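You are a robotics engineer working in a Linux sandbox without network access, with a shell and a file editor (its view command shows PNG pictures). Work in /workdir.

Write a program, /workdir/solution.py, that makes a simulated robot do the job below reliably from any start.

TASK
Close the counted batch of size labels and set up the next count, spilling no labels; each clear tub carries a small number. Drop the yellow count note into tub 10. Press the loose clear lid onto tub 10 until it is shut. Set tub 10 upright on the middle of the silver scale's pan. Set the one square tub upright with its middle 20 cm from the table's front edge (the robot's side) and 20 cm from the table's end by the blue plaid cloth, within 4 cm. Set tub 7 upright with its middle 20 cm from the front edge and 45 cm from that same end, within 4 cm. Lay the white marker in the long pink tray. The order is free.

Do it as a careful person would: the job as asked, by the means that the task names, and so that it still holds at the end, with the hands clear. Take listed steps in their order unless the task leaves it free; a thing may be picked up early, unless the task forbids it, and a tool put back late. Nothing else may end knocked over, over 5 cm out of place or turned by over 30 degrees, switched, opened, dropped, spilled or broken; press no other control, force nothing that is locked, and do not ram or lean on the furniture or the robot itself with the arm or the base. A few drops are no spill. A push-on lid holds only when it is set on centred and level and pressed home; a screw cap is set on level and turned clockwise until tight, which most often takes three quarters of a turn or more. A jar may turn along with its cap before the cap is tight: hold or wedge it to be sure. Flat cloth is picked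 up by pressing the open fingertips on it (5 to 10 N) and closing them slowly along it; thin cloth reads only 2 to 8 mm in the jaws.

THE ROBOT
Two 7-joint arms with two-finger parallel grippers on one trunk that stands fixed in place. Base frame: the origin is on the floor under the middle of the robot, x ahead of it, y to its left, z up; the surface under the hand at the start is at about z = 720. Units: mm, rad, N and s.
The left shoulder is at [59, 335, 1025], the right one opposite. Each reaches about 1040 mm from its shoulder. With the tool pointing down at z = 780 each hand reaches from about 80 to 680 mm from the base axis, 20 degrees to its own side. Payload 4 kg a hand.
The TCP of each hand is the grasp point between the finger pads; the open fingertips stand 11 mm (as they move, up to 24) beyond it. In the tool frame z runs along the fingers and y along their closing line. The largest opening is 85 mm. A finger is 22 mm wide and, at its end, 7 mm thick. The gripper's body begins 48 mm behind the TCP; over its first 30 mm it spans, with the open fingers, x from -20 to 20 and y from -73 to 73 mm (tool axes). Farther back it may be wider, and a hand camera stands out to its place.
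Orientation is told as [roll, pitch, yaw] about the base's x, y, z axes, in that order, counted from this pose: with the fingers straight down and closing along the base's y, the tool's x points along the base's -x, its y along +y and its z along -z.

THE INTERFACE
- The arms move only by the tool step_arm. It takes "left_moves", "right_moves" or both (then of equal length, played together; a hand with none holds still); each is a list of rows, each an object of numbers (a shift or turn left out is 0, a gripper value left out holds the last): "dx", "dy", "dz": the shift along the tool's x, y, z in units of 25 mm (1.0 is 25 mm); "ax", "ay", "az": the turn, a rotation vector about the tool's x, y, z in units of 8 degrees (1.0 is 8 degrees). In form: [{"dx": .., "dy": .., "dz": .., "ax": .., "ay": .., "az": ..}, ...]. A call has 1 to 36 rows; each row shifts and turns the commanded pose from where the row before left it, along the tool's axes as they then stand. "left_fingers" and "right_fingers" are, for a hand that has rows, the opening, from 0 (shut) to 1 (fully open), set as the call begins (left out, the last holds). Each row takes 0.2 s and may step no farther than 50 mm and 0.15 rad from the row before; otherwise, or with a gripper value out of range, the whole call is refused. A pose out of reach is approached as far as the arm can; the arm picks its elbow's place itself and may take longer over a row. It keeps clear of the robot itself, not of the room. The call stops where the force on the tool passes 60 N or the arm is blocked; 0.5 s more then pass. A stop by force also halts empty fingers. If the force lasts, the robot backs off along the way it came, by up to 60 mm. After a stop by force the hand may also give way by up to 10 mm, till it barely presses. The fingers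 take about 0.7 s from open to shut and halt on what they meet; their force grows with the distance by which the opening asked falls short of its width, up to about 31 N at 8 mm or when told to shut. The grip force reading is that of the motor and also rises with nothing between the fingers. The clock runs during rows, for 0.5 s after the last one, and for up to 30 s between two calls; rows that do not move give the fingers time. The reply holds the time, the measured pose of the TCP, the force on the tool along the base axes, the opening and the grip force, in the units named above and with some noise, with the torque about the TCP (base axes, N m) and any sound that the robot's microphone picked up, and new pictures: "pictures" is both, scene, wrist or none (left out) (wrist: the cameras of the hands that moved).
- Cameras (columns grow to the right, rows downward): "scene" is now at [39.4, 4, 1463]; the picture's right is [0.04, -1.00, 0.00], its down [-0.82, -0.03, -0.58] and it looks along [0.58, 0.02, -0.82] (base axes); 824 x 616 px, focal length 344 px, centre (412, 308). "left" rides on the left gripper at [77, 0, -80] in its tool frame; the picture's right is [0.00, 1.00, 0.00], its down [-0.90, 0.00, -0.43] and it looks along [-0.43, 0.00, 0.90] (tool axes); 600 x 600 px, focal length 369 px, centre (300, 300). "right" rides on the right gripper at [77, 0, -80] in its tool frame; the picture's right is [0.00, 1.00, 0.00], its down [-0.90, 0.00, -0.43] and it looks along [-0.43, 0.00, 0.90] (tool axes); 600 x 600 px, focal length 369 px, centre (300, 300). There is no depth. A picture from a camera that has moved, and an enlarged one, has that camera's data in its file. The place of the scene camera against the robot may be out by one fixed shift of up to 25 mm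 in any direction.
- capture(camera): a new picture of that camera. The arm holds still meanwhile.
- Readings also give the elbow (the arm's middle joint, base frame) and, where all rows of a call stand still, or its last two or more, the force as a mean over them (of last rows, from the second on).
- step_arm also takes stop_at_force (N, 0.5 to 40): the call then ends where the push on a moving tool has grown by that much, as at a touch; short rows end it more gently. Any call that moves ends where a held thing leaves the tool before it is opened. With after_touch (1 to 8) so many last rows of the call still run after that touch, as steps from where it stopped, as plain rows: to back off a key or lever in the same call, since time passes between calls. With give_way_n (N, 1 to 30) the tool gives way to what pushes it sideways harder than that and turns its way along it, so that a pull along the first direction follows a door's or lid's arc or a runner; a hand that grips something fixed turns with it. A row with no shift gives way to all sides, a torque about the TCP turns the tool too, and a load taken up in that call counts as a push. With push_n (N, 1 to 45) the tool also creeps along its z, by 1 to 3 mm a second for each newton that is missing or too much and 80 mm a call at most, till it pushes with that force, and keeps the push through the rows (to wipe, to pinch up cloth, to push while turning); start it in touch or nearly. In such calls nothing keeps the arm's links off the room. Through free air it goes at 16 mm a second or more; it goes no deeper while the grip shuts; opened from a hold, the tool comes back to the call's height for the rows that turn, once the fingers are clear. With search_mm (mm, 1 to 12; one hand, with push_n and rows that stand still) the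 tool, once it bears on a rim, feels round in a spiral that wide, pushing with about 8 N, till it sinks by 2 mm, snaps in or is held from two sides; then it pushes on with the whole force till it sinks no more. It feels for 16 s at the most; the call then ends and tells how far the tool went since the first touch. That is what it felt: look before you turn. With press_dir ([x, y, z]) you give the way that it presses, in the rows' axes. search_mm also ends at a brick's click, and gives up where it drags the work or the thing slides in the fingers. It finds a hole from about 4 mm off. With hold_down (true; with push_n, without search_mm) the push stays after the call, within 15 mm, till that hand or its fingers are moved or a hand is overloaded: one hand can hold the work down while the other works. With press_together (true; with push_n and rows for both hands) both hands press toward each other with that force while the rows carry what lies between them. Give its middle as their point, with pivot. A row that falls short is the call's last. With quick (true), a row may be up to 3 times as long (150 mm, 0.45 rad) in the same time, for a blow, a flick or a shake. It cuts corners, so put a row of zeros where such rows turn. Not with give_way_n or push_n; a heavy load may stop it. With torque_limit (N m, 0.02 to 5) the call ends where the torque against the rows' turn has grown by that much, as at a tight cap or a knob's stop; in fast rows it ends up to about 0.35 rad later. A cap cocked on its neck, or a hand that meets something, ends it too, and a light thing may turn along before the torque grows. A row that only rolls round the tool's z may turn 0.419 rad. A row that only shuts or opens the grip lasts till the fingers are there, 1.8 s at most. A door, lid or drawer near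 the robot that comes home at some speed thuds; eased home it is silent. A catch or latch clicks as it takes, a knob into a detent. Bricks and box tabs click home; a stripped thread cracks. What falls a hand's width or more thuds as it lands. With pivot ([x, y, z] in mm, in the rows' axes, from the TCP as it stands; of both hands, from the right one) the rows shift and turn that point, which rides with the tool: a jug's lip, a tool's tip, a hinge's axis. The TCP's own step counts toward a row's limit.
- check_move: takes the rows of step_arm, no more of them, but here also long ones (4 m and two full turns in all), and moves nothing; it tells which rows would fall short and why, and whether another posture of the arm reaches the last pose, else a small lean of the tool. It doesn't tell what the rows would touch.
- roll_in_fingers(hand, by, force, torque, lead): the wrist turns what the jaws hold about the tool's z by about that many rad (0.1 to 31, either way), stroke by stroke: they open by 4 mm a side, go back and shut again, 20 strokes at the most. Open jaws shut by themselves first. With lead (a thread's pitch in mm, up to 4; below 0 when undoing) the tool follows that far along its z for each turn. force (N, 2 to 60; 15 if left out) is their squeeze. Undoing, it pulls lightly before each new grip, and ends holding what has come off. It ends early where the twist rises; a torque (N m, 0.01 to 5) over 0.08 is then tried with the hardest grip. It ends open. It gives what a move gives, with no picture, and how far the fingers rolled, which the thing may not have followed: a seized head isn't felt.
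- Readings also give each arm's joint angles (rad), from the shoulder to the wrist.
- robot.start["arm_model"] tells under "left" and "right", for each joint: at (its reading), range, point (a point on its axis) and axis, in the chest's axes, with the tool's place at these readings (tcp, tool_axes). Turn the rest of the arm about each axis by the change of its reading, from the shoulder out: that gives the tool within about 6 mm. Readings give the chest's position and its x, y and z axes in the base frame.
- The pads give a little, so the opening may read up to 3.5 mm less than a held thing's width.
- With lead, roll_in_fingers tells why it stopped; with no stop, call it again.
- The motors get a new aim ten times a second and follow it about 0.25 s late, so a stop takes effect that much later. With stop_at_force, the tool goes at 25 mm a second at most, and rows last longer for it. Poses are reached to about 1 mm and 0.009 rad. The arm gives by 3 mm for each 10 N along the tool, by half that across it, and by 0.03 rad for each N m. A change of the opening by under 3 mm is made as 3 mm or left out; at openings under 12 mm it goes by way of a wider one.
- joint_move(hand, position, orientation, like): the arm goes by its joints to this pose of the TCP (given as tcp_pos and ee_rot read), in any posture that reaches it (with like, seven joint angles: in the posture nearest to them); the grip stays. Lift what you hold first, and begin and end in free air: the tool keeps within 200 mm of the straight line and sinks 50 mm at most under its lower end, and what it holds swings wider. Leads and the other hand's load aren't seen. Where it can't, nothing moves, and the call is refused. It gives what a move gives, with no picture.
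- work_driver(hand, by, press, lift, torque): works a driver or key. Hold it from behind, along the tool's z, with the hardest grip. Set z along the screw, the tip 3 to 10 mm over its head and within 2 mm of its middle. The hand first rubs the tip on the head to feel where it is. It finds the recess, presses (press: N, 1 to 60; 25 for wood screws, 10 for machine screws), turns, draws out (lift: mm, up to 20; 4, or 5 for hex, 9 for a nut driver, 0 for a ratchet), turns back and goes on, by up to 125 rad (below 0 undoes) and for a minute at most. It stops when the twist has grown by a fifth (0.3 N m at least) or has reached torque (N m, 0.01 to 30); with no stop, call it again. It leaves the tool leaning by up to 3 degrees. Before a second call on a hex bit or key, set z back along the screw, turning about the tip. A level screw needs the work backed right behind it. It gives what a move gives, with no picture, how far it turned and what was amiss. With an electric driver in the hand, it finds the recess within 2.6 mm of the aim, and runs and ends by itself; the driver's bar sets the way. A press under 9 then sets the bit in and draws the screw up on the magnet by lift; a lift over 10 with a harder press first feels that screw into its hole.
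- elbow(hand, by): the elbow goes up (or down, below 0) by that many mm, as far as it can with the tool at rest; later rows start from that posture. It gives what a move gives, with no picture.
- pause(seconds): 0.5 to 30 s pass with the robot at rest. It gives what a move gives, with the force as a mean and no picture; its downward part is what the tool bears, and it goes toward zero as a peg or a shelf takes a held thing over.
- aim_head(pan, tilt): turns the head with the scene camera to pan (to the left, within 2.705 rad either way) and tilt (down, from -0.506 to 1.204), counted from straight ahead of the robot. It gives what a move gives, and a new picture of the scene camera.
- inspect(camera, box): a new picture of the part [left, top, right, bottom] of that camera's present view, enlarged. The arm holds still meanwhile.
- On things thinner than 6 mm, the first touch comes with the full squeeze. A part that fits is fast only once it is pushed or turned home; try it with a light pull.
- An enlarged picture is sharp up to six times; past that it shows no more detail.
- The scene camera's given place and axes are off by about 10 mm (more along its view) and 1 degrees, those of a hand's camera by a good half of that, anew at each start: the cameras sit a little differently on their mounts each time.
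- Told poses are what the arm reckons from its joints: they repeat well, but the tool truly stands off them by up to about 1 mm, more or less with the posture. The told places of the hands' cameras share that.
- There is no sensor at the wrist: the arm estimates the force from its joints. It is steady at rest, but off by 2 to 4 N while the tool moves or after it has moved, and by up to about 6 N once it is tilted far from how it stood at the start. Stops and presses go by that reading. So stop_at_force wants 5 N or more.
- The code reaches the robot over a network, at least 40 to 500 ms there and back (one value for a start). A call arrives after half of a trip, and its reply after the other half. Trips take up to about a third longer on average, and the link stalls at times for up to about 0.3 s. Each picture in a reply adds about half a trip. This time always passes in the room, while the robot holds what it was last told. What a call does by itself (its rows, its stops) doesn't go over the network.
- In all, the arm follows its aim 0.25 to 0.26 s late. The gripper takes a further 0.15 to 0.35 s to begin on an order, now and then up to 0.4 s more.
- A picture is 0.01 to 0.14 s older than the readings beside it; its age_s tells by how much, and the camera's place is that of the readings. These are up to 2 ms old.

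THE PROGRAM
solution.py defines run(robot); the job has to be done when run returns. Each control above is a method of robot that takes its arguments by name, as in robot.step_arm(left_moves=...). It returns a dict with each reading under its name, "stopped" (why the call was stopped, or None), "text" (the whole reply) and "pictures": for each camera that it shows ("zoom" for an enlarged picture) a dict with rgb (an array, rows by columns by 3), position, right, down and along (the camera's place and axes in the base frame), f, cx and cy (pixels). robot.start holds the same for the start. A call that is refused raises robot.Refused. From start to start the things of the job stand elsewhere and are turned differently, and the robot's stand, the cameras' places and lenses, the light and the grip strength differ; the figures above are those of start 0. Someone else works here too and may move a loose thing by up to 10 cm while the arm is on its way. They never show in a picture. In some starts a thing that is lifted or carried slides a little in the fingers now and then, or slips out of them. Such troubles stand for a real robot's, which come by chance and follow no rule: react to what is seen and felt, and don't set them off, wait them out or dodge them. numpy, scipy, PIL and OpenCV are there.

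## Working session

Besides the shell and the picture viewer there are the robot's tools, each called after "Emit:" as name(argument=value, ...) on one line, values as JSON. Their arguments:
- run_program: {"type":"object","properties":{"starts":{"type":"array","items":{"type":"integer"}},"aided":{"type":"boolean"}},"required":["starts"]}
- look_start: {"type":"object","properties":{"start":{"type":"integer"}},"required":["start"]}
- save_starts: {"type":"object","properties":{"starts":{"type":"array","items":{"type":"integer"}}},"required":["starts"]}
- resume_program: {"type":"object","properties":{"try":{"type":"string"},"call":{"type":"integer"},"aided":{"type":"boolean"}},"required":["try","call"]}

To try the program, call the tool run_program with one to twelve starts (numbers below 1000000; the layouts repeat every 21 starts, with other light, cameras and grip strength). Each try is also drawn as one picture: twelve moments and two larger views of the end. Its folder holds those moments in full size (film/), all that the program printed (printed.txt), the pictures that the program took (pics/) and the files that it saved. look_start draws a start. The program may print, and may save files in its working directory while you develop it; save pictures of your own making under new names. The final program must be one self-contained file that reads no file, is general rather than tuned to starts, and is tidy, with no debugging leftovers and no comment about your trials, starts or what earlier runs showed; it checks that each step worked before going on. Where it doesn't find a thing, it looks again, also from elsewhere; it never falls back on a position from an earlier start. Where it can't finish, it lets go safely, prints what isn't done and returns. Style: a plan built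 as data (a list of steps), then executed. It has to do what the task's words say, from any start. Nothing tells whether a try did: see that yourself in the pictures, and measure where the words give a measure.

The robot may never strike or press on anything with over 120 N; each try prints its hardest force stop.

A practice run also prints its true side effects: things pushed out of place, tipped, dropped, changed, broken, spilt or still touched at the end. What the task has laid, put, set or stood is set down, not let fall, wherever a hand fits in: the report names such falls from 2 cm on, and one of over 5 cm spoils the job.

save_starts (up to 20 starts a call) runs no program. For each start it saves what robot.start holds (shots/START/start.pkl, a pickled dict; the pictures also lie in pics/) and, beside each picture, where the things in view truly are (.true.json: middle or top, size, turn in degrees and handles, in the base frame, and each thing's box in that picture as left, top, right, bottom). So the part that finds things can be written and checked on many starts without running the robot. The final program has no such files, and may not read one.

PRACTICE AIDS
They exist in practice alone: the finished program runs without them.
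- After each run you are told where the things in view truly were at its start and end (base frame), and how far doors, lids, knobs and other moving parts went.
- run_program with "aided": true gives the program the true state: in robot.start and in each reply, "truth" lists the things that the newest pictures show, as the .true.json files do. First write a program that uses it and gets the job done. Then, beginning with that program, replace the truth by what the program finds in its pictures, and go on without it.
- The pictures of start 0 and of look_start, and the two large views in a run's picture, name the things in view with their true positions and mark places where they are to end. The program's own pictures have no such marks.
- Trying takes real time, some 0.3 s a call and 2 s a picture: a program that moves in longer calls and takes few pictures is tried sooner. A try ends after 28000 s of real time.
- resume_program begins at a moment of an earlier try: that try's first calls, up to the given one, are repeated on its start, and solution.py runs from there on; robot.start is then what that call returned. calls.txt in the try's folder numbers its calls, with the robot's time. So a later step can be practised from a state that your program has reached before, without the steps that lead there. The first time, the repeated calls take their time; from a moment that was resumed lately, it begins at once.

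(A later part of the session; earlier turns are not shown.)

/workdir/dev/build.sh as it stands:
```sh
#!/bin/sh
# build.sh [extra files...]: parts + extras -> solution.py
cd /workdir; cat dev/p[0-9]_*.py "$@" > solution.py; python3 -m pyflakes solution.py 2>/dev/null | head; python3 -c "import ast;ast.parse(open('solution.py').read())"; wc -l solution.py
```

```bash
cd /workdir; cat dev/p5_job.py
```

```text
# ---------------------------------------------------------------- taking and setting down

HOVER = 110.0
SLIDE = 22.0                # a thing may slide or sag this far down in the fingers
LID_WELL = 3.3              # the lid's sunken middle lies this far under its outline


@dataclass
class Grip:
    hold: Pose              # the tool in the thing's frame
    opening: float          # with which the jaws come up to the thing
    widths: tuple           # what they read once they have it
    cost: float
    feel: bool = False      # the fingertips first feel for the surface under them


def wall_grips(shape, pose):
    """An open tub is pinched by the middle of a wall, best the one toward the robot."""
    for side, flip, lean in product(range(4), (90, -90), (0, -12, 12, -25, 25)):
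        out = heading(90 * side)
        half = (shape.length, shape.width)[side % 2] / 2 - 3
        axes = turn(np.cross(Z, out), 11) @ turn(out, lean) @ down(90 * side + flip)
        cost = abs(lean) / 15 + half / 40 + 3 * (pose.R @ out)[0]
        yield Grip(tips_at(half * out + 19.5 * axes[:, 2], axes), 28, (3, 11), cost)


def rim_grips(shape, pose):
    """The lid, and the tub under it, are pinched by the lid's raised rim, best a long side."""
    for side, flip in product(range(4), (90, -90)):
        half = (shape.length, shape.width)[side % 2] / 2 - 5
        hold = tips_at(half * heading(90 * side) - LID_WELL * Z, down(90 * side + flip))
        yield Grip(hold, 26, (8, 15), half / 8, feel=True)


def barrel_grips(shape, pose):
    """The marker is taken across its barrel, with the fingertips just clear of the table."""
    for flip, roll, lean in product((0, 180), (0, -8, 8, -15, 15), (0, -12, 12, -22, 22, -32, 32)):
        axes = turn(X, roll) @ turn(Y, lean) @ down(flip)
        lowest = abs(axes[2, :2]) @ (11, 19)
        tips = 8 * X + axes[:, 2] * (shape.height - lowest) / -axes[2, 2]
        yield Grip(tips_at(tips, axes), 24, (9.5, 17), abs(roll) / 7 + (lean / 18) ** 2, feel=True)


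GRIPS = {TUB_7: wall_grips, SQUARE_TUB: wall_grips, LID: rim_grips, SHUT_TUB: rim_grips,
         MARKER: barrel_grips}


@dataclass
class Carry:
    hand: Hand
    grip: Grip
    way: list               # the thing's poses from over its place to over the goal
    goal: Pose


def ways_over(world, shape, goal):
    """Ways for the thing, each as low as what stands in between allows, with their costs.

    It is best drawn toward the table's front first, out from among its neighbours."""
    start, underside = world.where[shape], shape.underside()
    front = -world.table.R[:, 0]
    pull = min(150.0, (goal.p - start.p) @ front)
    lowest = max(start.p[2] + 18, goal.p[2] + 10)
    for cost, via in [(2, [])] + [(0, [start.shifted(pull * front)])] * int(pull > 30):
        for z in np.arange(lowest, lowest + 100, 4):
            way = [level(at_height(pose.p, z), pose.yaw) for pose in (start, *via, goal)]
            swept = np.array([pose.apply(underside) for pose in spaced(way, 12, 8)])
            if world.room(swept - (SLIDE - 8) * Z, [shape]) > 8:
                yield cost + (z - lowest) / 8 + abs(wrap(goal.yaw - start.yaw)) / 90, way
                break


def plan_carry(world, shape, goals):
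    """The easiest hand, grip, way and goal, such that the arm reaches and the hand hits nothing."""
    start = world.where[shape]
    ways = [(cost + rank / 3, way, goal) for rank, goal in enumerate(goals)
            for cost, way in ways_over(world, shape, goal)]
    options = []
    for hand, grip in product(world.hands, GRIPS[shape](shape, start)):
        approach = [(start @ grip.hold).backed(HOVER), start @ grip.hold]
        room = world.hand_room(approach, grip.opening, [shape, *world.under(shape, start)])
        if room > 1 and hand.reaches(approach):
            for cost, way, goal in ways:
                stretch = sum(norm((pose @ grip.hold).p - hand.shoulder) for pose in (start, goal))
                twist = abs(wrap(approach[1].facing - hand.rest.facing))
                cost += grip.cost + stretch / 400 + twist / 300 + max(0.0, 12 - room) / 3
                options.append((cost, Carry(hand, grip, way, goal)))
    options.sort(key=lambda option: option[0])
    for least_room, (_, plan) in product((8, 1), options):
        route = [pose @ plan.grip.hold for pose in (start, *plan.way, plan.goal)]
        route = [route[0].backed(HOVER), *route, route[-1].backed(60)]
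        apart_from = [shape, *world.under(shape, plan.goal)]
        if (world.hand_room(route[2:], plan.grip.opening, apart_from) > least_room
                and plan.hand.reaches(route)):
            return plan
    raise Blocked(f"no hand can bring {shape.name} to its place")


def fetch(world, shape, plan):
    """Takes the thing and carries it along the way; gives the tool's pose in the thing's frame."""
    hand, grip = world.use(plan.hand), plan.grip
    hand.travel((world.where[shape] @ grip.hold).backed(HOVER), grip.opening)
    pose = world.confirm(shape, hand)
    grasp = pose @ grip.hold
    hand.move(grasp.backed(35))
    if grip.feel:
        hand.feel(grasp)
        hand.move(hand.pose.shifted(0.7 * Z))
    else:
        hand.move(grasp, stride=10, stop_at_force=8)
    hold = pose.inverse() @ hand.pose
    if not grip.widths[0] < hand.grip(0) < grip.widths[1]:
        raise Trouble(f"the jaws read {hand.opening:.1f} mm on {shape.name}")
    hand.taken_at, world.carried = hand.pose, (shape, hold)
    hand.move(level(at_height(pose.p, plan.way[0].p[2]), pose.yaw) @ hold, stride=8)
    hand.move(*(pose @ hold for pose in plan.way[1:]), stride=20)
    if not grip.widths[0] < hand.opening < grip.widths[1]:
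        hand.taken_at = None
        raise Trouble(f"{shape.name} is no longer in the jaws")
    return hold


def release(world, pose, opening, onward=None):
    """Opens the fingers and draws them back or onward; the thing is expected in this pose."""
    hand, (shape, _) = world.working, world.carried
    hand.taken_at = world.carried = None
    world.note_place(shape, pose)
    hand.grip(opening)
    hand.move(onward or hand.pose.backed(30), stride=10)


def transfer(world, shape, goals, onto=None):
    """Brings a thing, just seen, to the easiest of these poses that is free."""
    goals = [goal for goal in goals if set(world.under(shape, goal)) <= {onto}]
    if not goals:
        raise Blocked(f"the place for {shape.name} is taken")
    plan = plan_carry(world, shape, goals)
    landing = plan.goal @ fetch(world, shape, plan)
    if plan.hand.lower(landing.shifted(1.5 * Z), early=4) > SLIDE:
        raise Trouble(f"{shape.name} met something on its way down")
    release(world, plan.goal, 19 if shape is MARKER else plan.grip.opening)


def stands_at(pose, point, mm):
    return norm((pose.p - point)[:2]) < mm and abs(pose.p[2] - point[2]) < 6 and pose.tilt < 4


# ---------------------------------------------------------------- the note

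NOTE_INSET = 6.0            # the note's middle lies this far inside the table's end to be pinched


def note_pinch(world, hand, table, point):
    """The way in to pinch the note where it overhangs the table's end; None if out of reach."""
    out = world.side * table.R[:, 1]
    for skew in (0, 8, 16):
        axes = turn(Z, skew * world.side) @ turn(np.cross(Z, out), 62) @ down(table.yaw + 180)
        beyond = 3 + skew / 5 - (point - table.p) @ out
        pinch = tips_at(at_height(point + beyond * out, TABLE_Z + 2), axes)
        route = [pinch.backed(40).shifted(70 * Z), pinch.backed(40), pinch]
        if hand.reaches(route):
            return route
    return None


def slide_note(world, hand):
    """Slides the note under shut fingertips until it overhangs the table's end."""
    note, table = world.where[NOTE], world.table
    yaws = sorted(range(45, 240, 15), key=lambda yaw: abs(yaw - 180))
    for spin, from_front, yaw in product((0, 90, -90, 180), (100, 140, 180, 220, 60), yaws):
        goal = level(world.on_table(from_front, NOTE_INSET, NOTE.height),
                     note.yaw + wrap(table.yaw - note.yaw, 90) + spin)
        axes = down(table.yaw + yaw * world.side)
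        end = tips_at(world.on_table(from_front, NOTE_INSET + 8), axes)
        route = [(note @ goal.inverse() @ end).backed(HOVER), note @ goal.inverse() @ end, end]
        if (world.hand_room(route, 0) > 5 and hand.reaches(route)
                and note_pinch(world, hand, table, goal.p)):
            break
    else:
        raise Blocked("the note has no free way to the table's end")
    hand.travel(route[0], 0)
    start = world.confirm(NOTE, hand) @ goal.inverse() @ end
    hand.move(start.backed(15))
    hand.feel(start)
    world.where[NOTE] = goal
    hand.follow([Pose(at_height(end.p, hand.pose.p[2]), end.R)], 15, push_n=4)
    hand.follow([hand.pose.backed(30)], 10)


def take_note(world, hand):
    for _ in range(3):
        note = world.locate(NOTE, hand)
        table = fit(world.corner, [world.last_view], world.table)
        inset = world.side * (table.p - note.p) @ table.R[:, 1]
        route = note_pinch(world, hand, table, note.p)
        if inset < NOTE_INSET + 4 and abs(wrap(note.yaw - table.yaw, 90)) < 15 and route:
            break
        slide_note(world, hand)
    else:
        raise Trouble("the note does not slide to the table's end")
    hand.travel(route[0].shifted(60 * Z), 30)
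    hand.move(*route[:2])
    hand.move(route[2], stride=10, stop_at_force=8)
    width = hand.grip(0)
    if not 0.5 < width < 5:
        raise Trouble(f"the jaws read {width:.1f} mm on the note")
    inward = -world.side * table.R[:, 1]
    hand.taken_at = route[2].shifted(100 * inward + 15 * Z)
    world.carried = (NOTE, note.inverse() @ hand.pose)
    hand.move(route[2].shifted(15 * Z), stride=10)
    hand.move(route[2].shifted(100 * inward + 60 * Z), stride=20)
    hand.move(Pose(note.p + 130 * (inward + Z), down(table.yaw + 180)), stride=25)


def way_to_drop(hand, tub):
    """From where the hand is to over the tub, aslant down to near the labels, and upright there.

    Let go like that, the note falls flat onto the labels instead of cutting in between them."""
    ways = []
    for end, flip in product((tub, tub @ HALF_TURN), (90, -90)):
        drop = end @ tips_at((8, 0, -8.5), turn(Y, 39) @ down(flip))
        inside = end @ tips_at(-15 * Z, down(flip) @ turn(Y, 22))
        over = end @ tips_at(76 * Z, down(flip))
        ways.append([hand.pose, over, drop.shifted(55 * Z), drop, inside])
    ways.sort(key=lambda way: way[0].gap(way[1])[1])
    return max(ways, key=lambda way: min(hand.arm.margin(way), 0.25))


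def guard_tub(world, hand):
    """Keeps the fingers inside tub 10 till it and what is in it have come to rest.

    While the labels give way under the note, the light tub may slide. The fingers stop it, and
    nudge it back to see whether it stays."""
    station, tub = hand.pose, world.where[TUB_10]
    home = tub.p
    for _ in range(6):
        views, at_rest = hand.wait_for_rest()
        tub = match_around(TUB_10, views, tub, in_sight=0.35)[0]
        outward = home - tub.p
        if np.any(abs(outward @ tub.R[:, :2]) > (44, 20)):
            hand.move(station.shifted(30 * outward / norm(outward)), station, stride=10)
        elif at_rest:
            break
    world.note_place(TUB_10, tub)
    hand.move(station.shifted(40 * Z), stride=10)


def drop_note(world):
    hand = world.hands[int(world.side < 0)]
    tub = world.locate(TUB_10, hand)
    take_note(world, hand)
    hand.move(way_to_drop(hand, tub)[1], stride=25)
    if not world.is_still_there(TUB_10, hand):
        world.locate(TUB_10, hand)
    tub = world.where[TUB_10]
    _, *approach, drop, inside = way_to_drop(hand, tub)
    hand.move(*approach, stride=25)
    hand.move(drop, stride=10, stop_at_force=8)
    if hand.opening < 0.5:
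        hand.taken_at = None
        raise Trouble("the note is no longer in the jaws")
    release(world, level(at_height(tub.p, TABLE_Z + NOTE.height), 0), 18, inside)
    guard_tub(world, hand)


def note_is_in_tub(world):
    """The note left the fingers over tub 10, and shows in there or else nowhere beside it."""
    tub, note = world.where.get(TUB_10), world.where.get(NOTE)
    if not world.note_dropped and tub and note and TUB_10.distance(tub, note.p) < 0:
        tub = world.locate(TUB_10)
        floor = tub.apply(grid(np.arange(-70, 70), np.arange(-45, 45), -35))
        if np.sum(world.last_view.sample(yellow, floor) > NOTE_YELLOW) < 60:
            for note in world.candidates(NOTE, world.survey()):
                if TUB_10.distance(tub, note.p) > 0 and world.examine(NOTE, note, None, False):
                    world.where[NOTE] = note
                    return False
        world.note_dropped = True
        del world.where[NOTE]
    return world.note_dropped


# ---------------------------------------------------------------- the lid

def lid_seats(tub):
    seat = level(at_height(tub.p, TABLE_Z + LID_ON_TUB), tub.yaw)
    return [seat, seat @ HALF_TURN]


def lid_is_seated(world):
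    lid, seat = world.where[LID], lid_seats(world.where[TUB_10])[0]
    return stands_at(lid, seat.p, 3.5) and abs(wrap(lid.yaw - seat.yaw, 180)) < 3


def lid_has_snapped(world):
    return "snap" in world.link.heard


def sight_seat(world, hand, hold, seat):
    """From a look that shows both the held lid and the tub's rim: the lid's seat, and its hold."""
    aside = 23 * hold.R[:, 0] + 22 * heading(bearing(hold.p)) + 45 * Z
    for _ in range(3):
        hand.move(seat @ hold.shifted(aside), stride=15)
        views = [hand.look()]
        lid = fit(LID, views, hand.pose @ hold.inverse())
        tub, share = match_around(TUB_10, views, world.where[TUB_10], in_sight=0.45)
        if support(LID, views, lid)[0] < 0.6:
            raise Trouble("the lid has shifted in the fingers")
        if share < 0.6:
            break
        world.where[TUB_10] = tub
        expected, seat = seat, min(lid_seats(tub), key=lambda pose: pose.gap(lid)[1])
        if max(np.divide(seat.gap(expected), (8, 5))) < 1:
            return seat, lid.inverse() @ hand.pose
    raise Trouble("tub 10 is no longer where it was")


def set_lid_on(world):
    plan = plan_carry(world, LID, lid_seats(world.where[TUB_10]))
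    hand = plan.hand
    seat, hold = sight_seat(world, hand, fetch(world, LID, plan), plan.goal)
    landing = seat @ hold
    hand.move(landing.shifted(25 * Z), landing.shifted(10 * Z), stride=10)
    hand.settle(landing.shifted(10 * Z))
    hand.lower(landing.shifted(1.5 * Z), early=3)
    release(world, seat, 24)


def upright_over(hand, point):
    """A pose within reach that has the fingertips straight down at the point."""
    poses = [tips_at(point, down(hand.pose.facing + yaw)) for yaw in (0, 45, -45, 90, -90, 180)]
    return max(poses, key=lambda pose: hand.reaches([pose]))


def press_lid(world):
    """Presses the middle of the lid till it is heard to snap."""
    lid = world.where[LID]
    hand = world.use(world.hand_for(lid.p))
    press = upright_over(hand, lid.p - LID_WELL * Z)
    hand.travel(press.backed(HOVER), 0)
    world.confirm(LID, hand)
    hand.move(press.backed(15))
    hand.feel(press)
    for force in (15, 30, 38):
        hand.step([{}] * 5, push_n=force)
        if lid_has_snapped(world):
            break
    hand.follow([hand.pose.backed(40)], 10)
    if not lid_has_snapped(world):
        raise Trouble("the lid did not snap")
    world.where[SHUT_TUB] = level(at_height(lid.p, TABLE_Z + SHUT_TUB.height), lid.yaw)
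    del world.where[LID], world.where[TUB_10]


def find_lid(world):
    """A lid that was lost on its way may lean on tub 10; the tub is then drawn from under it."""
    try:
        return world.locate(LID)
    except Blocked:
        if LID not in world.known_at or norm(world.where[LID].p - world.where[TUB_10].p) > 160:
            raise
    tub, hand = world.locate(TUB_10), world.working
    away = heading(bearing(tub.p - world.known_at[LID]))
    reach = min((55, 28) / (abs(away @ tub.R[:, :2]) + 1e-9))
    inside = upright_over(hand, tub.p + reach * away - 15 * Z)
    hand.travel(inside.backed(HOVER), 0)
    hand.move(inside.backed(50))
    hand.move(inside, inside.shifted(95 * away), stride=10, stop_at_force=8)
    world.note_place(TUB_10, tub.shifted(80 * away))
    hand.rise()
    return world.locate(LID)


def shut_tub(world):
    lid = find_lid(world)
    if not lid_has_snapped(world):
        if lid.p[2] < TABLE_Z + 30:
            world.locate(TUB_10)
        set_lid_on(world)
        world.locate(LID)
        if not lid_is_seated(world):
            raise Trouble("the lid lies off the tub's rim")
    press_lid(world)


def tub_is_shut(world):
    return SHUT_TUB in world.where


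# ---------------------------------------------------------------- the other steps

def pan_middle(world):
    return world.where[SCALE].apply([-18, 0, SHUT_TUB.height])


def weigh_tub(world):
    goals = [level(pan_middle(world), world.where[SCALE].yaw + yaw) for yaw in (0, 180, 90, 270)]
    transfer(world, SHUT_TUB, goals, SCALE)


def tub_is_on_scale(world):
    world.locate(SCALE)
    return stands_at(world.locate(SHUT_TUB), pan_middle(world), 10)


def set_tub(world, shape, from_front, from_end):
    point = world.on_table(from_front, from_end, shape.height)
    transfer(world, shape, [level(point, world.where[shape].yaw + yaw) for yaw in (0, 30, -30)])


def tub_is_set(world, shape, from_front, from_end):
    return stands_at(world.locate(shape), world.on_table(from_front, from_end, shape.height), 18)


def lay_marker(world):
    tray = world.where[TRAY]
    places = [level((along, 0, MARKER_IN_TRAY - TRAY.height), yaw)
              for along in (0, 40, -40, 80, -80) for yaw in (0, 180)]
    goals = [tray @ place @ level((-MARKER.beyond[0] / 2, 0, 0), 0) for place in places]
    transfer(world, MARKER, goals, TRAY)


def marker_is_in_tray(world):
    tray = world.locate(TRAY)
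    marker = tray.inverse() @ world.locate(MARKER)
    return bool(np.all(abs(marker.apply([[-52, 0, 0], [77, 0, 0]])[:, :2]) < (205, 13)))


# ---------------------------------------------------------------- the plan

@dataclass
class Step:
    words: str
    act: object
    check: object           # looks, and tells whether the step's aim holds
    arguments: tuple = ()
    needs: object = None    # the act of a step that has to be done before


PLAN = [
    Step("lay the marker in the tray", lay_marker, marker_is_in_tray),
    Step("drop the note into tub 10", drop_note, note_is_in_tub),
    Step("press the lid onto tub 10", shut_tub, tub_is_shut, needs=drop_note),
    Step("set tub 10 on the scale", weigh_tub, tub_is_on_scale, needs=shut_tub),
    Step("set the square tub in its place", set_tub, tub_is_set, (SQUARE_TUB, 200, 200)),
    Step("set tub 7 in its place", set_tub, tub_is_set, (TUB_7, 200, 450)),
]
TRIES = 4                   # at one step, before the next is taken up
ROUNDS = 3                  # through the plan; the last one finds nothing left to do


def recover(world, words, trouble):
    print(f"{words}: {trouble}")
    try:
        world.let_go()
    except world.troubles as further:
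        print(f"{words}: {further}")


def perform(world, step):
    """Looks whether the step's aim holds and acts till it does; tells whether it holds."""
    for tries_left in range(TRIES, -1, -1):
        try:
            if step.check(world, *step.arguments):
                return True
            if tries_left:
                world.acts += 1
                step.act(world, *step.arguments)
        except world.troubles as trouble:
            recover(world, step.words, trouble)
            if isinstance(trouble, Blocked):
                break
    return False


def work_through(world):
    """Goes through the plan until a round needs no act; gives the steps that are not done."""
    for _ in range(ROUNDS):
        undone, acts_before = [], world.acts
        for step in PLAN:
            if step.needs in [other.act for other in undone] or not perform(world, step):
                undone.append(step)
        if world.acts == acts_before:
            break
    return undone


def run(robot):
    world = World(robot)
    stock = Step("look over the table", World.take_stock, World.has_stock)
    undone = work_through(world) if perform(world, stock) else PLAN
    perform(world, Step("take the hands away", World.park, World.is_parked))
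    for step in undone:
        print(f"Not done: {step.words}.")
    if not undone:
        print("All steps are done.")
```

```bash
cd /workdir; dev/build.sh; ls runs | tail -20; ls runs/061_start8409; sed -n 120,175p runs/061_start8409/calls.txt | cut -c1-220; cat dev/debug.py; cat dev/xr.sh; cat /tmp/head.py; cat dev/ed.py
```

```text
1572 solution.py
062_start8409
063_start8409
064_start8409
065_start8409
066_start8409
067_start0
068_start16
068_start3
068_start5
068_start9
069_start16
070_start0
070_start12
070_start18
070_start3
070_start6
070_start9
071_start0
072_start8409
073_start8409
calls.txt
film
film.png
pics
printed.txt
solution.py
120 249.7 s step_arm
121 250.0 s capture
122 260.4 s joint_move
123 263.1 s joint_move
124 264.3 s step_arm
125 264.5 s capture
126 265.9 s step_arm
127 267.9 s joint_move
128 268.1 s capture
129 273.2 s joint_move
130 275.1 s step_arm
131 277.0 s step_arm
132 277.2 s capture
133 279.3 s step_arm
134 281.2 s step_arm
135 282.9 s step_arm
136 283.9 s step_arm
137 285.2 s step_arm
138 286.1 s step_arm
139 289.8 s step_arm
140 294.3 s step_arm
141 295.6 s step_arm
142 295.8 s capture
143 297.9 s step_arm
144 299.4 s step_arm
145 300.9 s step_arm
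146 301.8 s step_arm
147 303.3 s step_arm
148 304.8 s step_arm
149 307.1 s joint_move
150 308.8 s step_arm
151 309.0 s capture
152 310.9 s step_arm
153 311.1 s capture
154 314.2 s joint_move
155 314.4 s capture
156 327.5 s joint_move
157 327.7 s capture
158 341.6 s joint_move
159 343.1 s step_arm
160 343.3 s capture
161 346.4 s joint_move
162 347.3 s step_arm
163 347.5 s capture
164 348.7 s step_arm
165 353.1 s joint_move
166 353.4 s capture
167 357.5 s joint_move
168 358.4 s step_arm
169 358.6 s capture
170 359.8 s step_arm
171 362.0 s joint_move
172 362.2 s capture
173 365.8 s joint_move
174 366.0 s capture
175 372.0 s joint_move


# ==== development only: log of calls and findings
import pickle, traceback, time as _time
np.set_printoptions(precision=1, suppress=True, linewidth=200)
_TN = {'the note':'count note','the lid':'tub lid','tub 10':'number 10 tub','tub 10 with its lid':'tub lid','tub 7':'number 7 tub','the square tub':'square number 8 tub','the scale':'kitchen scale','the tray':'long pink tray','the marker':'marker pen'}
_L = []; _V = []; _T = {}; _N = [0]; _W = []; _OUT = []
def _log(*a):
    _L.append(f"[{_N[0]}] " + " ".join(str(x) for x in a))
_print = print
def print(*a):
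    _log("PRINT", *a); _print(f"[{_N[0]}]", *a)
_call = Link.__call__
def _logged(self, control, **k):
    o = _call(self, control, **k); _N[0] += 1
    if o.get('truth') is not None:
        _T.clear(); _T.update({t['name']: t for t in o['truth']})
    side = k.get('hand') or k.get('camera') or ('left' if 'left_moves' in k else 'right')
    if control in ('step_arm', 'joint_move'):
        extra = [l[:160] for l in o['text'].split('\n') if not l.startswith(('left_','right_','chest','head','time_s','pictures','left joints','right joints'))]
        opt = {a: (round(b, 2) if isinstance(b, float) else b) for a, b in k.items() if a in ('stop_at_force','push_n', side+'_fingers')}
        _log(f"t{o['time_s']:.0f}", control[:5], side[0], len(k.get(side+'_moves', ())), opt or '', np.array(o[side+'_tcp_pos']), np.degrees(o[side+'_ee_rot']).round(), 'w', o[side+'_grip_width'], 'F', o[side+'_force'], extra or '')
    return o
Link.__call__ = _logged
_vinit = View.__init__
def _view(self, picture, mount=None, tool=None, opening=OPEN):
    _vinit(self, picture, mount, tool, opening); self.n = _N[0]
    if mount is not None and not any(v['picture'] is picture for v in _V):
        _V.append(dict(n=_N[0], picture=picture, mount=(mount.p, mount.R), tool=tool and (tool.p, tool.R), opening=opening, truth=dict(_T), fits=[]))
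    self.rec = next((v for v in _V if v['picture'] is picture), None)
View.__init__ = _view
def _err(shape, pose):
    t = _T.get(_TN.get(shape.name))
    if not t: return ''
    return f"ERR {pose.p[:2] - t['centre'][:2]} {wrap(pose.yaw - 90 - (t.get('yaw') or 0), 90):.1f} truez {t['centre'][2]} tilt {t.get('tilt')}"
_support = support
def support(shape, views, pose):
    r = _support(shape, views, pose)
    if len(views) == 1 and views[0].rec:
        _log('   fit', shape.name, pose.p, f"yaw {pose.yaw:.1f} tilt {pose.tilt:.1f} s {r[0]:.2f} v {r[1]:.2f}", _err(shape, pose) if r[0] > .5 else '')
        views[0].rec['fits'].append((shape.name, pose.p, pose.R, r))
    return r
_ls = least_squares
def least_squares(f, x, **k):
    r = _ls(f, x, **k)
    if k['f_scale'] < 1: _log('inliers', int(np.sum(np.all(abs(f(r.x).reshape(2, -1)) < 1.2, axis=0))), len(f(r.x)) // 2)
    return r
_read = read_number
def read_number(view, frame):
    r = _read(view, frame); _log('   number', r); view.rec['fits'].append(('sticker', frame.p, frame.R, r)); return r
_stock = World.take_stock
def _stocked(self):
    _W.append(self); r = _stock(self)
    for h in self.hands: _log('mount', h.side, h.mount.p, np.degrees(rotvec(h.mount.R)))
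    _log('table', self.table.p, round(self.table.yaw, 2), self.side)
    for s, p in self.where.items(): _log('survey', s.name, p.p, round(p.yaw, 1))
    return r
World.take_stock = _stocked
_perform = perform
def perform(world, step):
    _log('=====', step.words); return _perform(world, step)
_run = run
def run(robot):
    try:
        _run(robot)
    except Exception:
        print(traceback.format_exc())
    finally:
        open('log.txt', 'w').write("\n".join(_L) + "\n")
        pickle.dump(_V, open('views.pkl', 'wb'))
        _print('calls', _N[0], 'cpu', round(_time.process_time()))
def _differs(self, other):
    change = cv2.blur(bright(*cv2.split(self.rgb)) - bright(*cv2.split(other.rgb)), (3, 3))
    n = _T.get('count note'); t = _T.get('number 10 tub')
    _log('   change', np.sum(abs(change - np.median(change)) > 0.45), (t['centre'][:2], t['yaw']) if t else '', [int(c[2]) - 720 for c in n['own_corners']] if n else '')
    return _dif(self, other)
_dif = View.differs_from; View.differs_from = _differs
#!/bin/sh
# xr.sh exp.py run : parts + debug + world restored from that run's log (for resume); exp defines exp(w)
cd /workdir; python3 - $2 > /tmp/model.py <<'PY'
import pickle,sys,re,numpy as np
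run=sys.argv[1]; n=int(run.split('start')[1])%21
s=pickle.load(open(f'shots/{n}/start.pkl','rb'))
def L(x): return {k:L(v) for k,v in x.items()} if isinstance(x,dict) else np.asarray(x).tolist()
print("_MODEL =",L({k:s[k] for k in ('arm_model','chest position','chest axes')}))
log=open(f'runs/{run}/log.txt').read()
num=lambda t:[float(x) for x in t.split()]
print('_MOUNTS =',[(num(m[1]),num(m[2])) for m in re.finditer(r'mount \w+ \[(.*?)\] \[(.*?)\]',log)][:2])
m=re.search(r'table \[(.*?)\] (\S+)',log); print('_TABLE =',(num(m[1]),float(m[2])))
print('_WHERE =',{m[1]:(num(m[2]),float(m[3])) for m in re.finditer(r'survey (.*?) \[(.*?)\] (\S+)',log)})
print('''
def _run(robot):
    robot.start.update(_MODEL); w=World(robot)
    if 'left_tcp_pos' not in robot.start: w.link('pause',seconds=0.5)
    for h,(p,r) in zip(w.hands,_MOUNTS): h.mount=Pose(np.array(p),cv2.Rodrigues(np.radians(r))[0])
    w.table=level(*_TABLE); w.corner=TableCorner("the table", 280, -450, 0, 0, wooden)
    for s in THINGS:
        if s.name in _WHERE: w.where[s]=level(*_WHERE[s.name])
    exp(w)
def hide(w):
    h=w.working; h.rise(); h.swing(Pose(np.array([200,700*h.sign,1040.]),down(90*h.sign))); w.link('aim_head',pan=2.6,tilt=-0.5)
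''')
PY
cat dev/p[0-9]_*.py dev/debug.py /tmp/model.py $1 > solution.py
def show(t,o):
    T={t['name']:t for t in o['truth']}
    print(t, [(T[n]['centre'],T[n].get('yaw')) for n in ('number 10 tub','tub lid') if n in T], [int(c[2])-720 for c in T['count note']['own_corners']] if 'count note' in T else '')
def st(robot,tag,rows,**k):
    o=robot.step_arm(right_moves=rows,**k)
    print(tag,o['time_s'],o['right_tcp_pos'],o['right_grip_width'],o['right_force'],o['stopped'],[l for l in o['text'].splitlines() if 'heard' in l])
    show('   ',robot.capture(camera='right'))
    return o
def away(robot):
    robot.step_arm(right_moves=[{'dz':-2}]*4+[{'ay':1}]*12)
    robot.aim_head(pan=2.6,tilt=-0.5)
p1,p2,p3,p4,p5=[f'/workdir/dev/{x}.py' for x in ('p1_motion','p2_vision','p3_hand','p4_world','p5_job')]
def sub(f,a,b,n=1):
    s=open(f).read(); assert s.count(a)>=1,(f,a); open(f,'w').write(s.replace(a,b) if n==0 else s.replace(a,b,n))
def block(f,start,end,new):
    s=open(f).read(); a=s.index(start); b=s.index(end,a+1); open(f,'w').write(s[:a]+new+s[b:])
```

```bash
cd /workdir; ls -d runs/*start2019 runs/*start2022 runs/*start6304; ls runs/*start2019 runs/*start2022 | head -40; grep -n "PRINT\|=====" runs/*start6304/log.txt | head -30; cat dev/lg.sh; cat runs/073_start8409/printed.txt | head -60
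```

```text
runs/037_start2019
runs/037_start2022
runs/038_start2019
runs/039_start2022
runs/040_start2022
runs/043_start2022
runs/044_start2019
runs/045_start2019
runs/046_start2019
runs/060_start6304
runs/037_start2019:
calls.txt
film
film.png
log.txt
pics
printed.txt
solution.py
views.pkl

runs/037_start2022:
calls.txt
film
film.png
log.txt
pics
printed.txt
solution.py
views.pkl

runs/038_start2019:
calls.txt
film
film.png
pics
printed.txt
solution.py

runs/039_start2022:
calls.txt
film
film.png
pics
printed.txt
solution.py

runs/040_start2022:
calls.txt
film
film.png
1:[0] ===== look over the table
37:[35] ===== lay the marker in the tray
67:[64] ===== drop the note into tub 10
144:[159] ===== press the lid onto tub 10
181:[192] PRINT press the lid onto tub 10: the lid lies off the tub's rim
225:[229] ===== set tub 10 on the scale
262:[258] ===== set the square tub in its place
283:[278] ===== set tub 7 in its place
309:[304] ===== lay the marker in the tray
315:[309] ===== drop the note into tub 10
316:[309] ===== press the lid onto tub 10
317:[309] ===== set tub 10 on the scale
331:[315] ===== set the square tub in its place
335:[318] ===== set tub 7 in its place
339:[321] ===== take the hands away
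341:[322] PRINT All steps are done.
#!/usr/bin/env python3
# lg.sh run from to [f]: compact log, best fit of each thing a call; f = only fits/prints
import sys,re
run,a,b=sys.argv[1],int(sys.argv[2]),int(sys.argv[3]); only=len(sys.argv)>4
L=[l.rstrip('\n') for l in open(f'/workdir/runs/{run}/log.txt') if l.startswith('[') and a<=int(l[1:l.index(']')])<=b]
best={}
for l in L:
    m=re.match(r'\[(\d+)\] +fit ([^\[]+)\[.* s ([\d.]+) v',l)
    if m and float(m[3])>best.get((m[1],m[2]),(-1,))[0]: best[m[1],m[2]]=(float(m[3]),l)
keep={v[1] for v in best.values()}
for l in L:
    if ' fit ' in l:
        if l not in keep: continue
        keep.discard(l)
    elif only and not re.search('PRINT|=====|number|heard|left the tool',l): continue
    l=re.sub(r' t\d+ ',' ',l).replace('step_ ','').replace(' tilt 0.0','')
    l=re.sub(r"\{'\w+_fingers': ([\d.]+)\}",r'f\1',l); l=re.sub(r"\{'stop_at_force': (\d+)\}",r's\1',l)
    l=re.sub(r'\["stopped in row (\d+) \([a-z ]+\): the force on the tool changed.*',r'TOUCH\1',l); l=re.sub(r"\['stopped in row (\d+) \([a-z ]+\): the held thing left.*",r'LEFT\1',l)
    l=re.sub(r'tilt (0|None|90) *$','',l); l=re.sub(r' +',' ',l).replace('[ ','[').replace(' ]',']').replace('.]',']').replace('-0. ','0 ').replace('. ',' ')
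    if not re.search(r'TOUCH|push|LEFT| s\d',l): l=re.sub(r' F \[.*?\]','',l)
    print(l[:150])
304.6 [([512.0, -12.0, 749.0], 4.0), ([512.0, -12.0, 778.0], -177.0)] [27, 24, 13, 16]
308.7 [([512.0, -12.0, 749.0], 4.0), ([512.0, -12.0, 778.0], -177.0)] [27, 24, 13, 16]
312.7 [([512.0, -12.0, 749.0], 4.0), ([512.0, -12.0, 778.0], -177.0)] [27, 24, 13, 16]
off 314.1 [460.8, -15.4, 801.0] 23.9 [-1.2, -1.5, -1.0] None []
    [([512.0, -12.0, 749.0], 4.0), ([512.0, -12.0, 778.0], -177.0)] [27, 24, 13, 16]
319.1 [([512.0, -12.0, 749.0], 4.0), ([512.0, -12.0, 778.0], -177.0)] [27, 24, 13, 16]
off 320.6 [465.4, -15.2, 801.4] 23.9 [-1.6, -1.7, -1.0] None []
    [([512.0, -12.0, 749.0], 4.0), ([512.0, -12.0, 778.0], -177.0)] [27, 24, 13, 16]
325.6 [([512.0, -12.0, 749.0], 4.0), ([512.0, -12.0, 778.0], -177.0)] [27, 24, 13, 16]
off 327.0 [468.8, -15.3, 801.5] 23.9 [-1.3, -1.9, -0.6] None []
    [([512.0, -12.0, 749.0], 4.0), ([512.0, -12.0, 778.0], -177.0)] [27, 24, 13, 16]
332.1 [([512.0, -12.0, 749.0], 4.0), ([512.0, -12.0, 778.0], -177.0)] [27, 24, 13, 16]
up 333.8 [469.6, -15.6, 831.9] 23.9 [-0.4, -0.9, -0.2] None []
    [([512.0, -12.0, 749.0], 4.0), ([512.0, -12.0, 778.0], -177.0)] [27, 24, 13, 16]
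336.8 [([512.0, -12.0, 749.0], 4.0), ([512.0, -12.0, 778.0], -177.0)] [27, 24, 13, 16]
339.8 [([512.0, -12.0, 749.0], 4.0), ([512.0, -12.0, 778.0], -177.0)] [27, 24, 13, 16]
```

```bash
cd /workdir; dev/lg.sh 060_start6304 170 228; cat runs/073_start8409/solution.py | tail -30
```

```text
[170] fit the lid [499.8 -170 724] yaw 0.0 s 1.00 v 0.87 
[171] r 3 [500.7 -219.9 780.8] [0 0 -180] w 25.6 
[172] r 3 s8 [499.7 -221 751] [0 0 -180] w 25.6 F [-0.4, 2.5, 3.8] 
[173] r 5 s5 [500.3 -219 745.3] [0 0 -180] w 25.6 F [0.0, 1.4, 3.3] TOUCH5
[174] r 1 [500.1 -220.5 745.3] [0 0 -180] w 25.6 
[175] r 1 f0.0 [500.1 -219.7 746.1] [0 0 -180] w 12.0 
[176] r 1 [500.1 -219.7 746] [0 0 -180] w 12.0 
[177] r 11 [500.3 -221.3 826.2] [0 0 -180] w 12.0 
[178] r 11 [569.9 -33.4 825.1] [0 0 -178] w 12.0 
[179] r 3 [592.1 -54.1 846.6] [0 0 -179] w 12.0 
[180] fit tub 10 [566 17.2 776.5] yaw 1.8 s 1.00 v 0.55 
[180] fit the lid [590.6 -6.9 825.3] yaw 2.5 s 1.00 v 0.33 
[181] r 7 [566.5 -30 808.8] [0 0 -179] w 12.0 
[182] r 1 [567.6 -30.2 811.5] [0 0 -180] w 12.0 
[183] r 1 [567.4 -30.1 810.5] [-1 0 -179] w 12.0 
[184] r 1 [565.8 -29.9 810.2] [0 0 -179] w 12.0 
[185] r 4 s5 [568 -29.9 801.3] [0 0 -180] w 12.0 F [0.3, 1.9, 1.9] 
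[186] r 1 f0.28 [568 -29.9 801.3] [0 0 -180] w 24.0 
[187] r 1 [568 -29.9 801.3] [0 0 -180] w 24.0 
[188] r 4 [567.8 -30.4 831.8] [0 0 -180] w 24.0 
[189] r 3 [566.8 -30.2 900] [0 0 -180] w 24.0 
[190] joint r 0 [512.5 17.2 912.2] [0 15 180] w 24.0 
[191] r 1 f1.0 [512.2 17.5 911.8] [0 15 180] w 84.8 
[192] fit the lid [569 22.8 779] yaw -0.5 s 1.00 v 1.00 
[192] PRINT press the lid onto tub 10: the lid lies off the tub's rim
[193] r 1 [515.2 22.6 911.7] [0 15 180] w 84.8 
[194] fit the lid [568.9 22.9 779] yaw -0.6 s 1.00 v 1.00 
[195] joint r 0 [399.8 -519.8 1040.1] [0 0 -90] w 84.8 
[196] joint l 0 [569.6 72.6 909.7] [0 0 179] w 85.2 
[197] l 1 f0.31 [569.6 72.7 909.9] [0 0 179] w 25.9 
[198] fit the lid [569 23.1 779] yaw -0.4 s 1.00 v 0.88 
[199] l 3 [569.5 73 834.1] [0 0 180] w 25.9 
[200] l 3 s8 [568.6 73.3 806.6] [0 0 180] w 25.9 F [0.6, 1.0, 0.3] 
[201] l 6 s5 [570.1 72.4 798.9] [0 0 -180] w 25.9 F [-1.1, 1.5, 1.6] TOUCH6
[202] l 1 [568.9 73.3 798.9] [0 0 -180] w 25.9 
[203] l 1 f0.0 [569.9 72.7 799.6] [0 0 -180] w 12.0 
[204] l 1 [569.9 72.7 799.6] [0 0 -180] w 12.0 
[205] l 4 [568.9 73.4 824.6] [0 0 -180] w 12.0 
[206] l 1 [563.7 67.2 825.2] [0 0 -178] w 12.0 
[207] l 3 [585.6 90.4 843.4] [0 0 -178] w 12.0 
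[208] fit tub 10 [569.1 27.4 776.5] yaw -0.8 s 1.00 v 0.59 
[208] fit the lid [586.1 44 823.3] yaw 0.8 tilt 0.3 s 1.00 v 0.37 
[209] l 1 [592.8 98.6 844.3] [1 0 -180] w 12.0 
[210] fit tub 10 [569.9 28 776.5] yaw -0.9 s 0.95 v 0.56 
[210] fit the lid [591.8 52.7 824.8] yaw -1.4 tilt 0.5 s 1.00 v 0.37 
[211] l 6 [570 74.3 807.9] [0 0 -180] w 12.0 
[212] l 1 [570.9 74 808.7] [0 0 -179] w 12.0 
[213] l 4 s5 [570.8 73.3 800.8] [0 0 -180] w 12.0 F [-0.2, 1.1, 0.3] 
[214] l 1 f0.28 [570.7 73.3 800.8] [0 0 -180] w 24.0 
[215] l 1 [570.7 73.3 800.8] [0 0 -180] w 24.0 
[216] l 4 [570 73.9 830.8] [0 0 -180] w 24.0 
[217] l 3 [570.2 73.5 900.5] [0 0 -180] w 24.0 
[218] joint l 0 [516.3 27.2 912.1] [0 15 180] w 24.0 
[219] l 1 f1.0 [516.3 28 911.9] [0 15 180] w 85.2 
[220] fit the lid [570.4 26.1 779] yaw 0.4 s 1.00 v 1.00 
[221] l 1 f0.0 [516.3 28 911.9] [0 15 180] w 0.0 
[222] l 3 [570.5 26 910.4] [0 0 180] w 0.0 
[223] fit the lid [570.4 26.4 779] yaw 0.4 s 1.00 v 0.83 
[224] l 3 [569.5 25 815] [0 0 180] w 0.0 
[225] l 1 s8 [571.1 26.7 806.1] [0 0 180] w 0.0 F [0.4, 1.3, -0.9] 
[226] l 5 s5 [571.2 26.7 799] [0 0 180] w 0.0 F [-0.8, 0.9, 0.0] TOUCH5
[227] l 5 {'push_n': 15} [572 26.1 798.2] [0 0 180] w 0.0 F [-4.0, 3.7, 16.1] 
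[228] l 5 {'push_n': 30} [573.2 25.3 797] [0 0 180] w 0.0 F [-7.2, 5.7, 30.7] ['heard: snap']
def show(t,o):
    T={t['name']:t for t in o['truth']}
    print(t, [(T[n]['centre'],T[n].get('yaw')) for n in ('number 10 tub','tub lid') if n in T], [int(c[2])-720 for c in T['count note']['own_corners']] if 'count note' in T else '')
def st(robot,tag,rows,**k):
    o=robot.step_arm(right_moves=rows,**k)
    print(tag,o['time_s'],o['right_tcp_pos'],o['right_grip_width'],o['right_force'],o['stopped'],[l for l in o['text'].splitlines() if 'heard' in l])
    show('   ',robot.capture(camera='right'))
    return o
def away(robot):
    robot.step_arm(right_moves=[{'dz':-2}]*4+[{'ay':1}]*12)
    robot.aim_head(pan=2.6,tilt=-0.5)
def run(robot):
    for k in range(3):
        o=robot.pause(seconds=3); show(o['time_s'],robot.capture(camera='right'))
    for j in range(3):
        st(robot,'off',[{'dy':0.08}]*2)
        o=robot.pause(seconds=4); show(o['time_s'],robot.capture(camera='right'))
    st(robot,'up',[{'dz':-0.4}]*3)
    for k in range(2):
        o=robot.pause(seconds=2); show(o['time_s'],robot.capture(camera='right'))
    away(robot)
```

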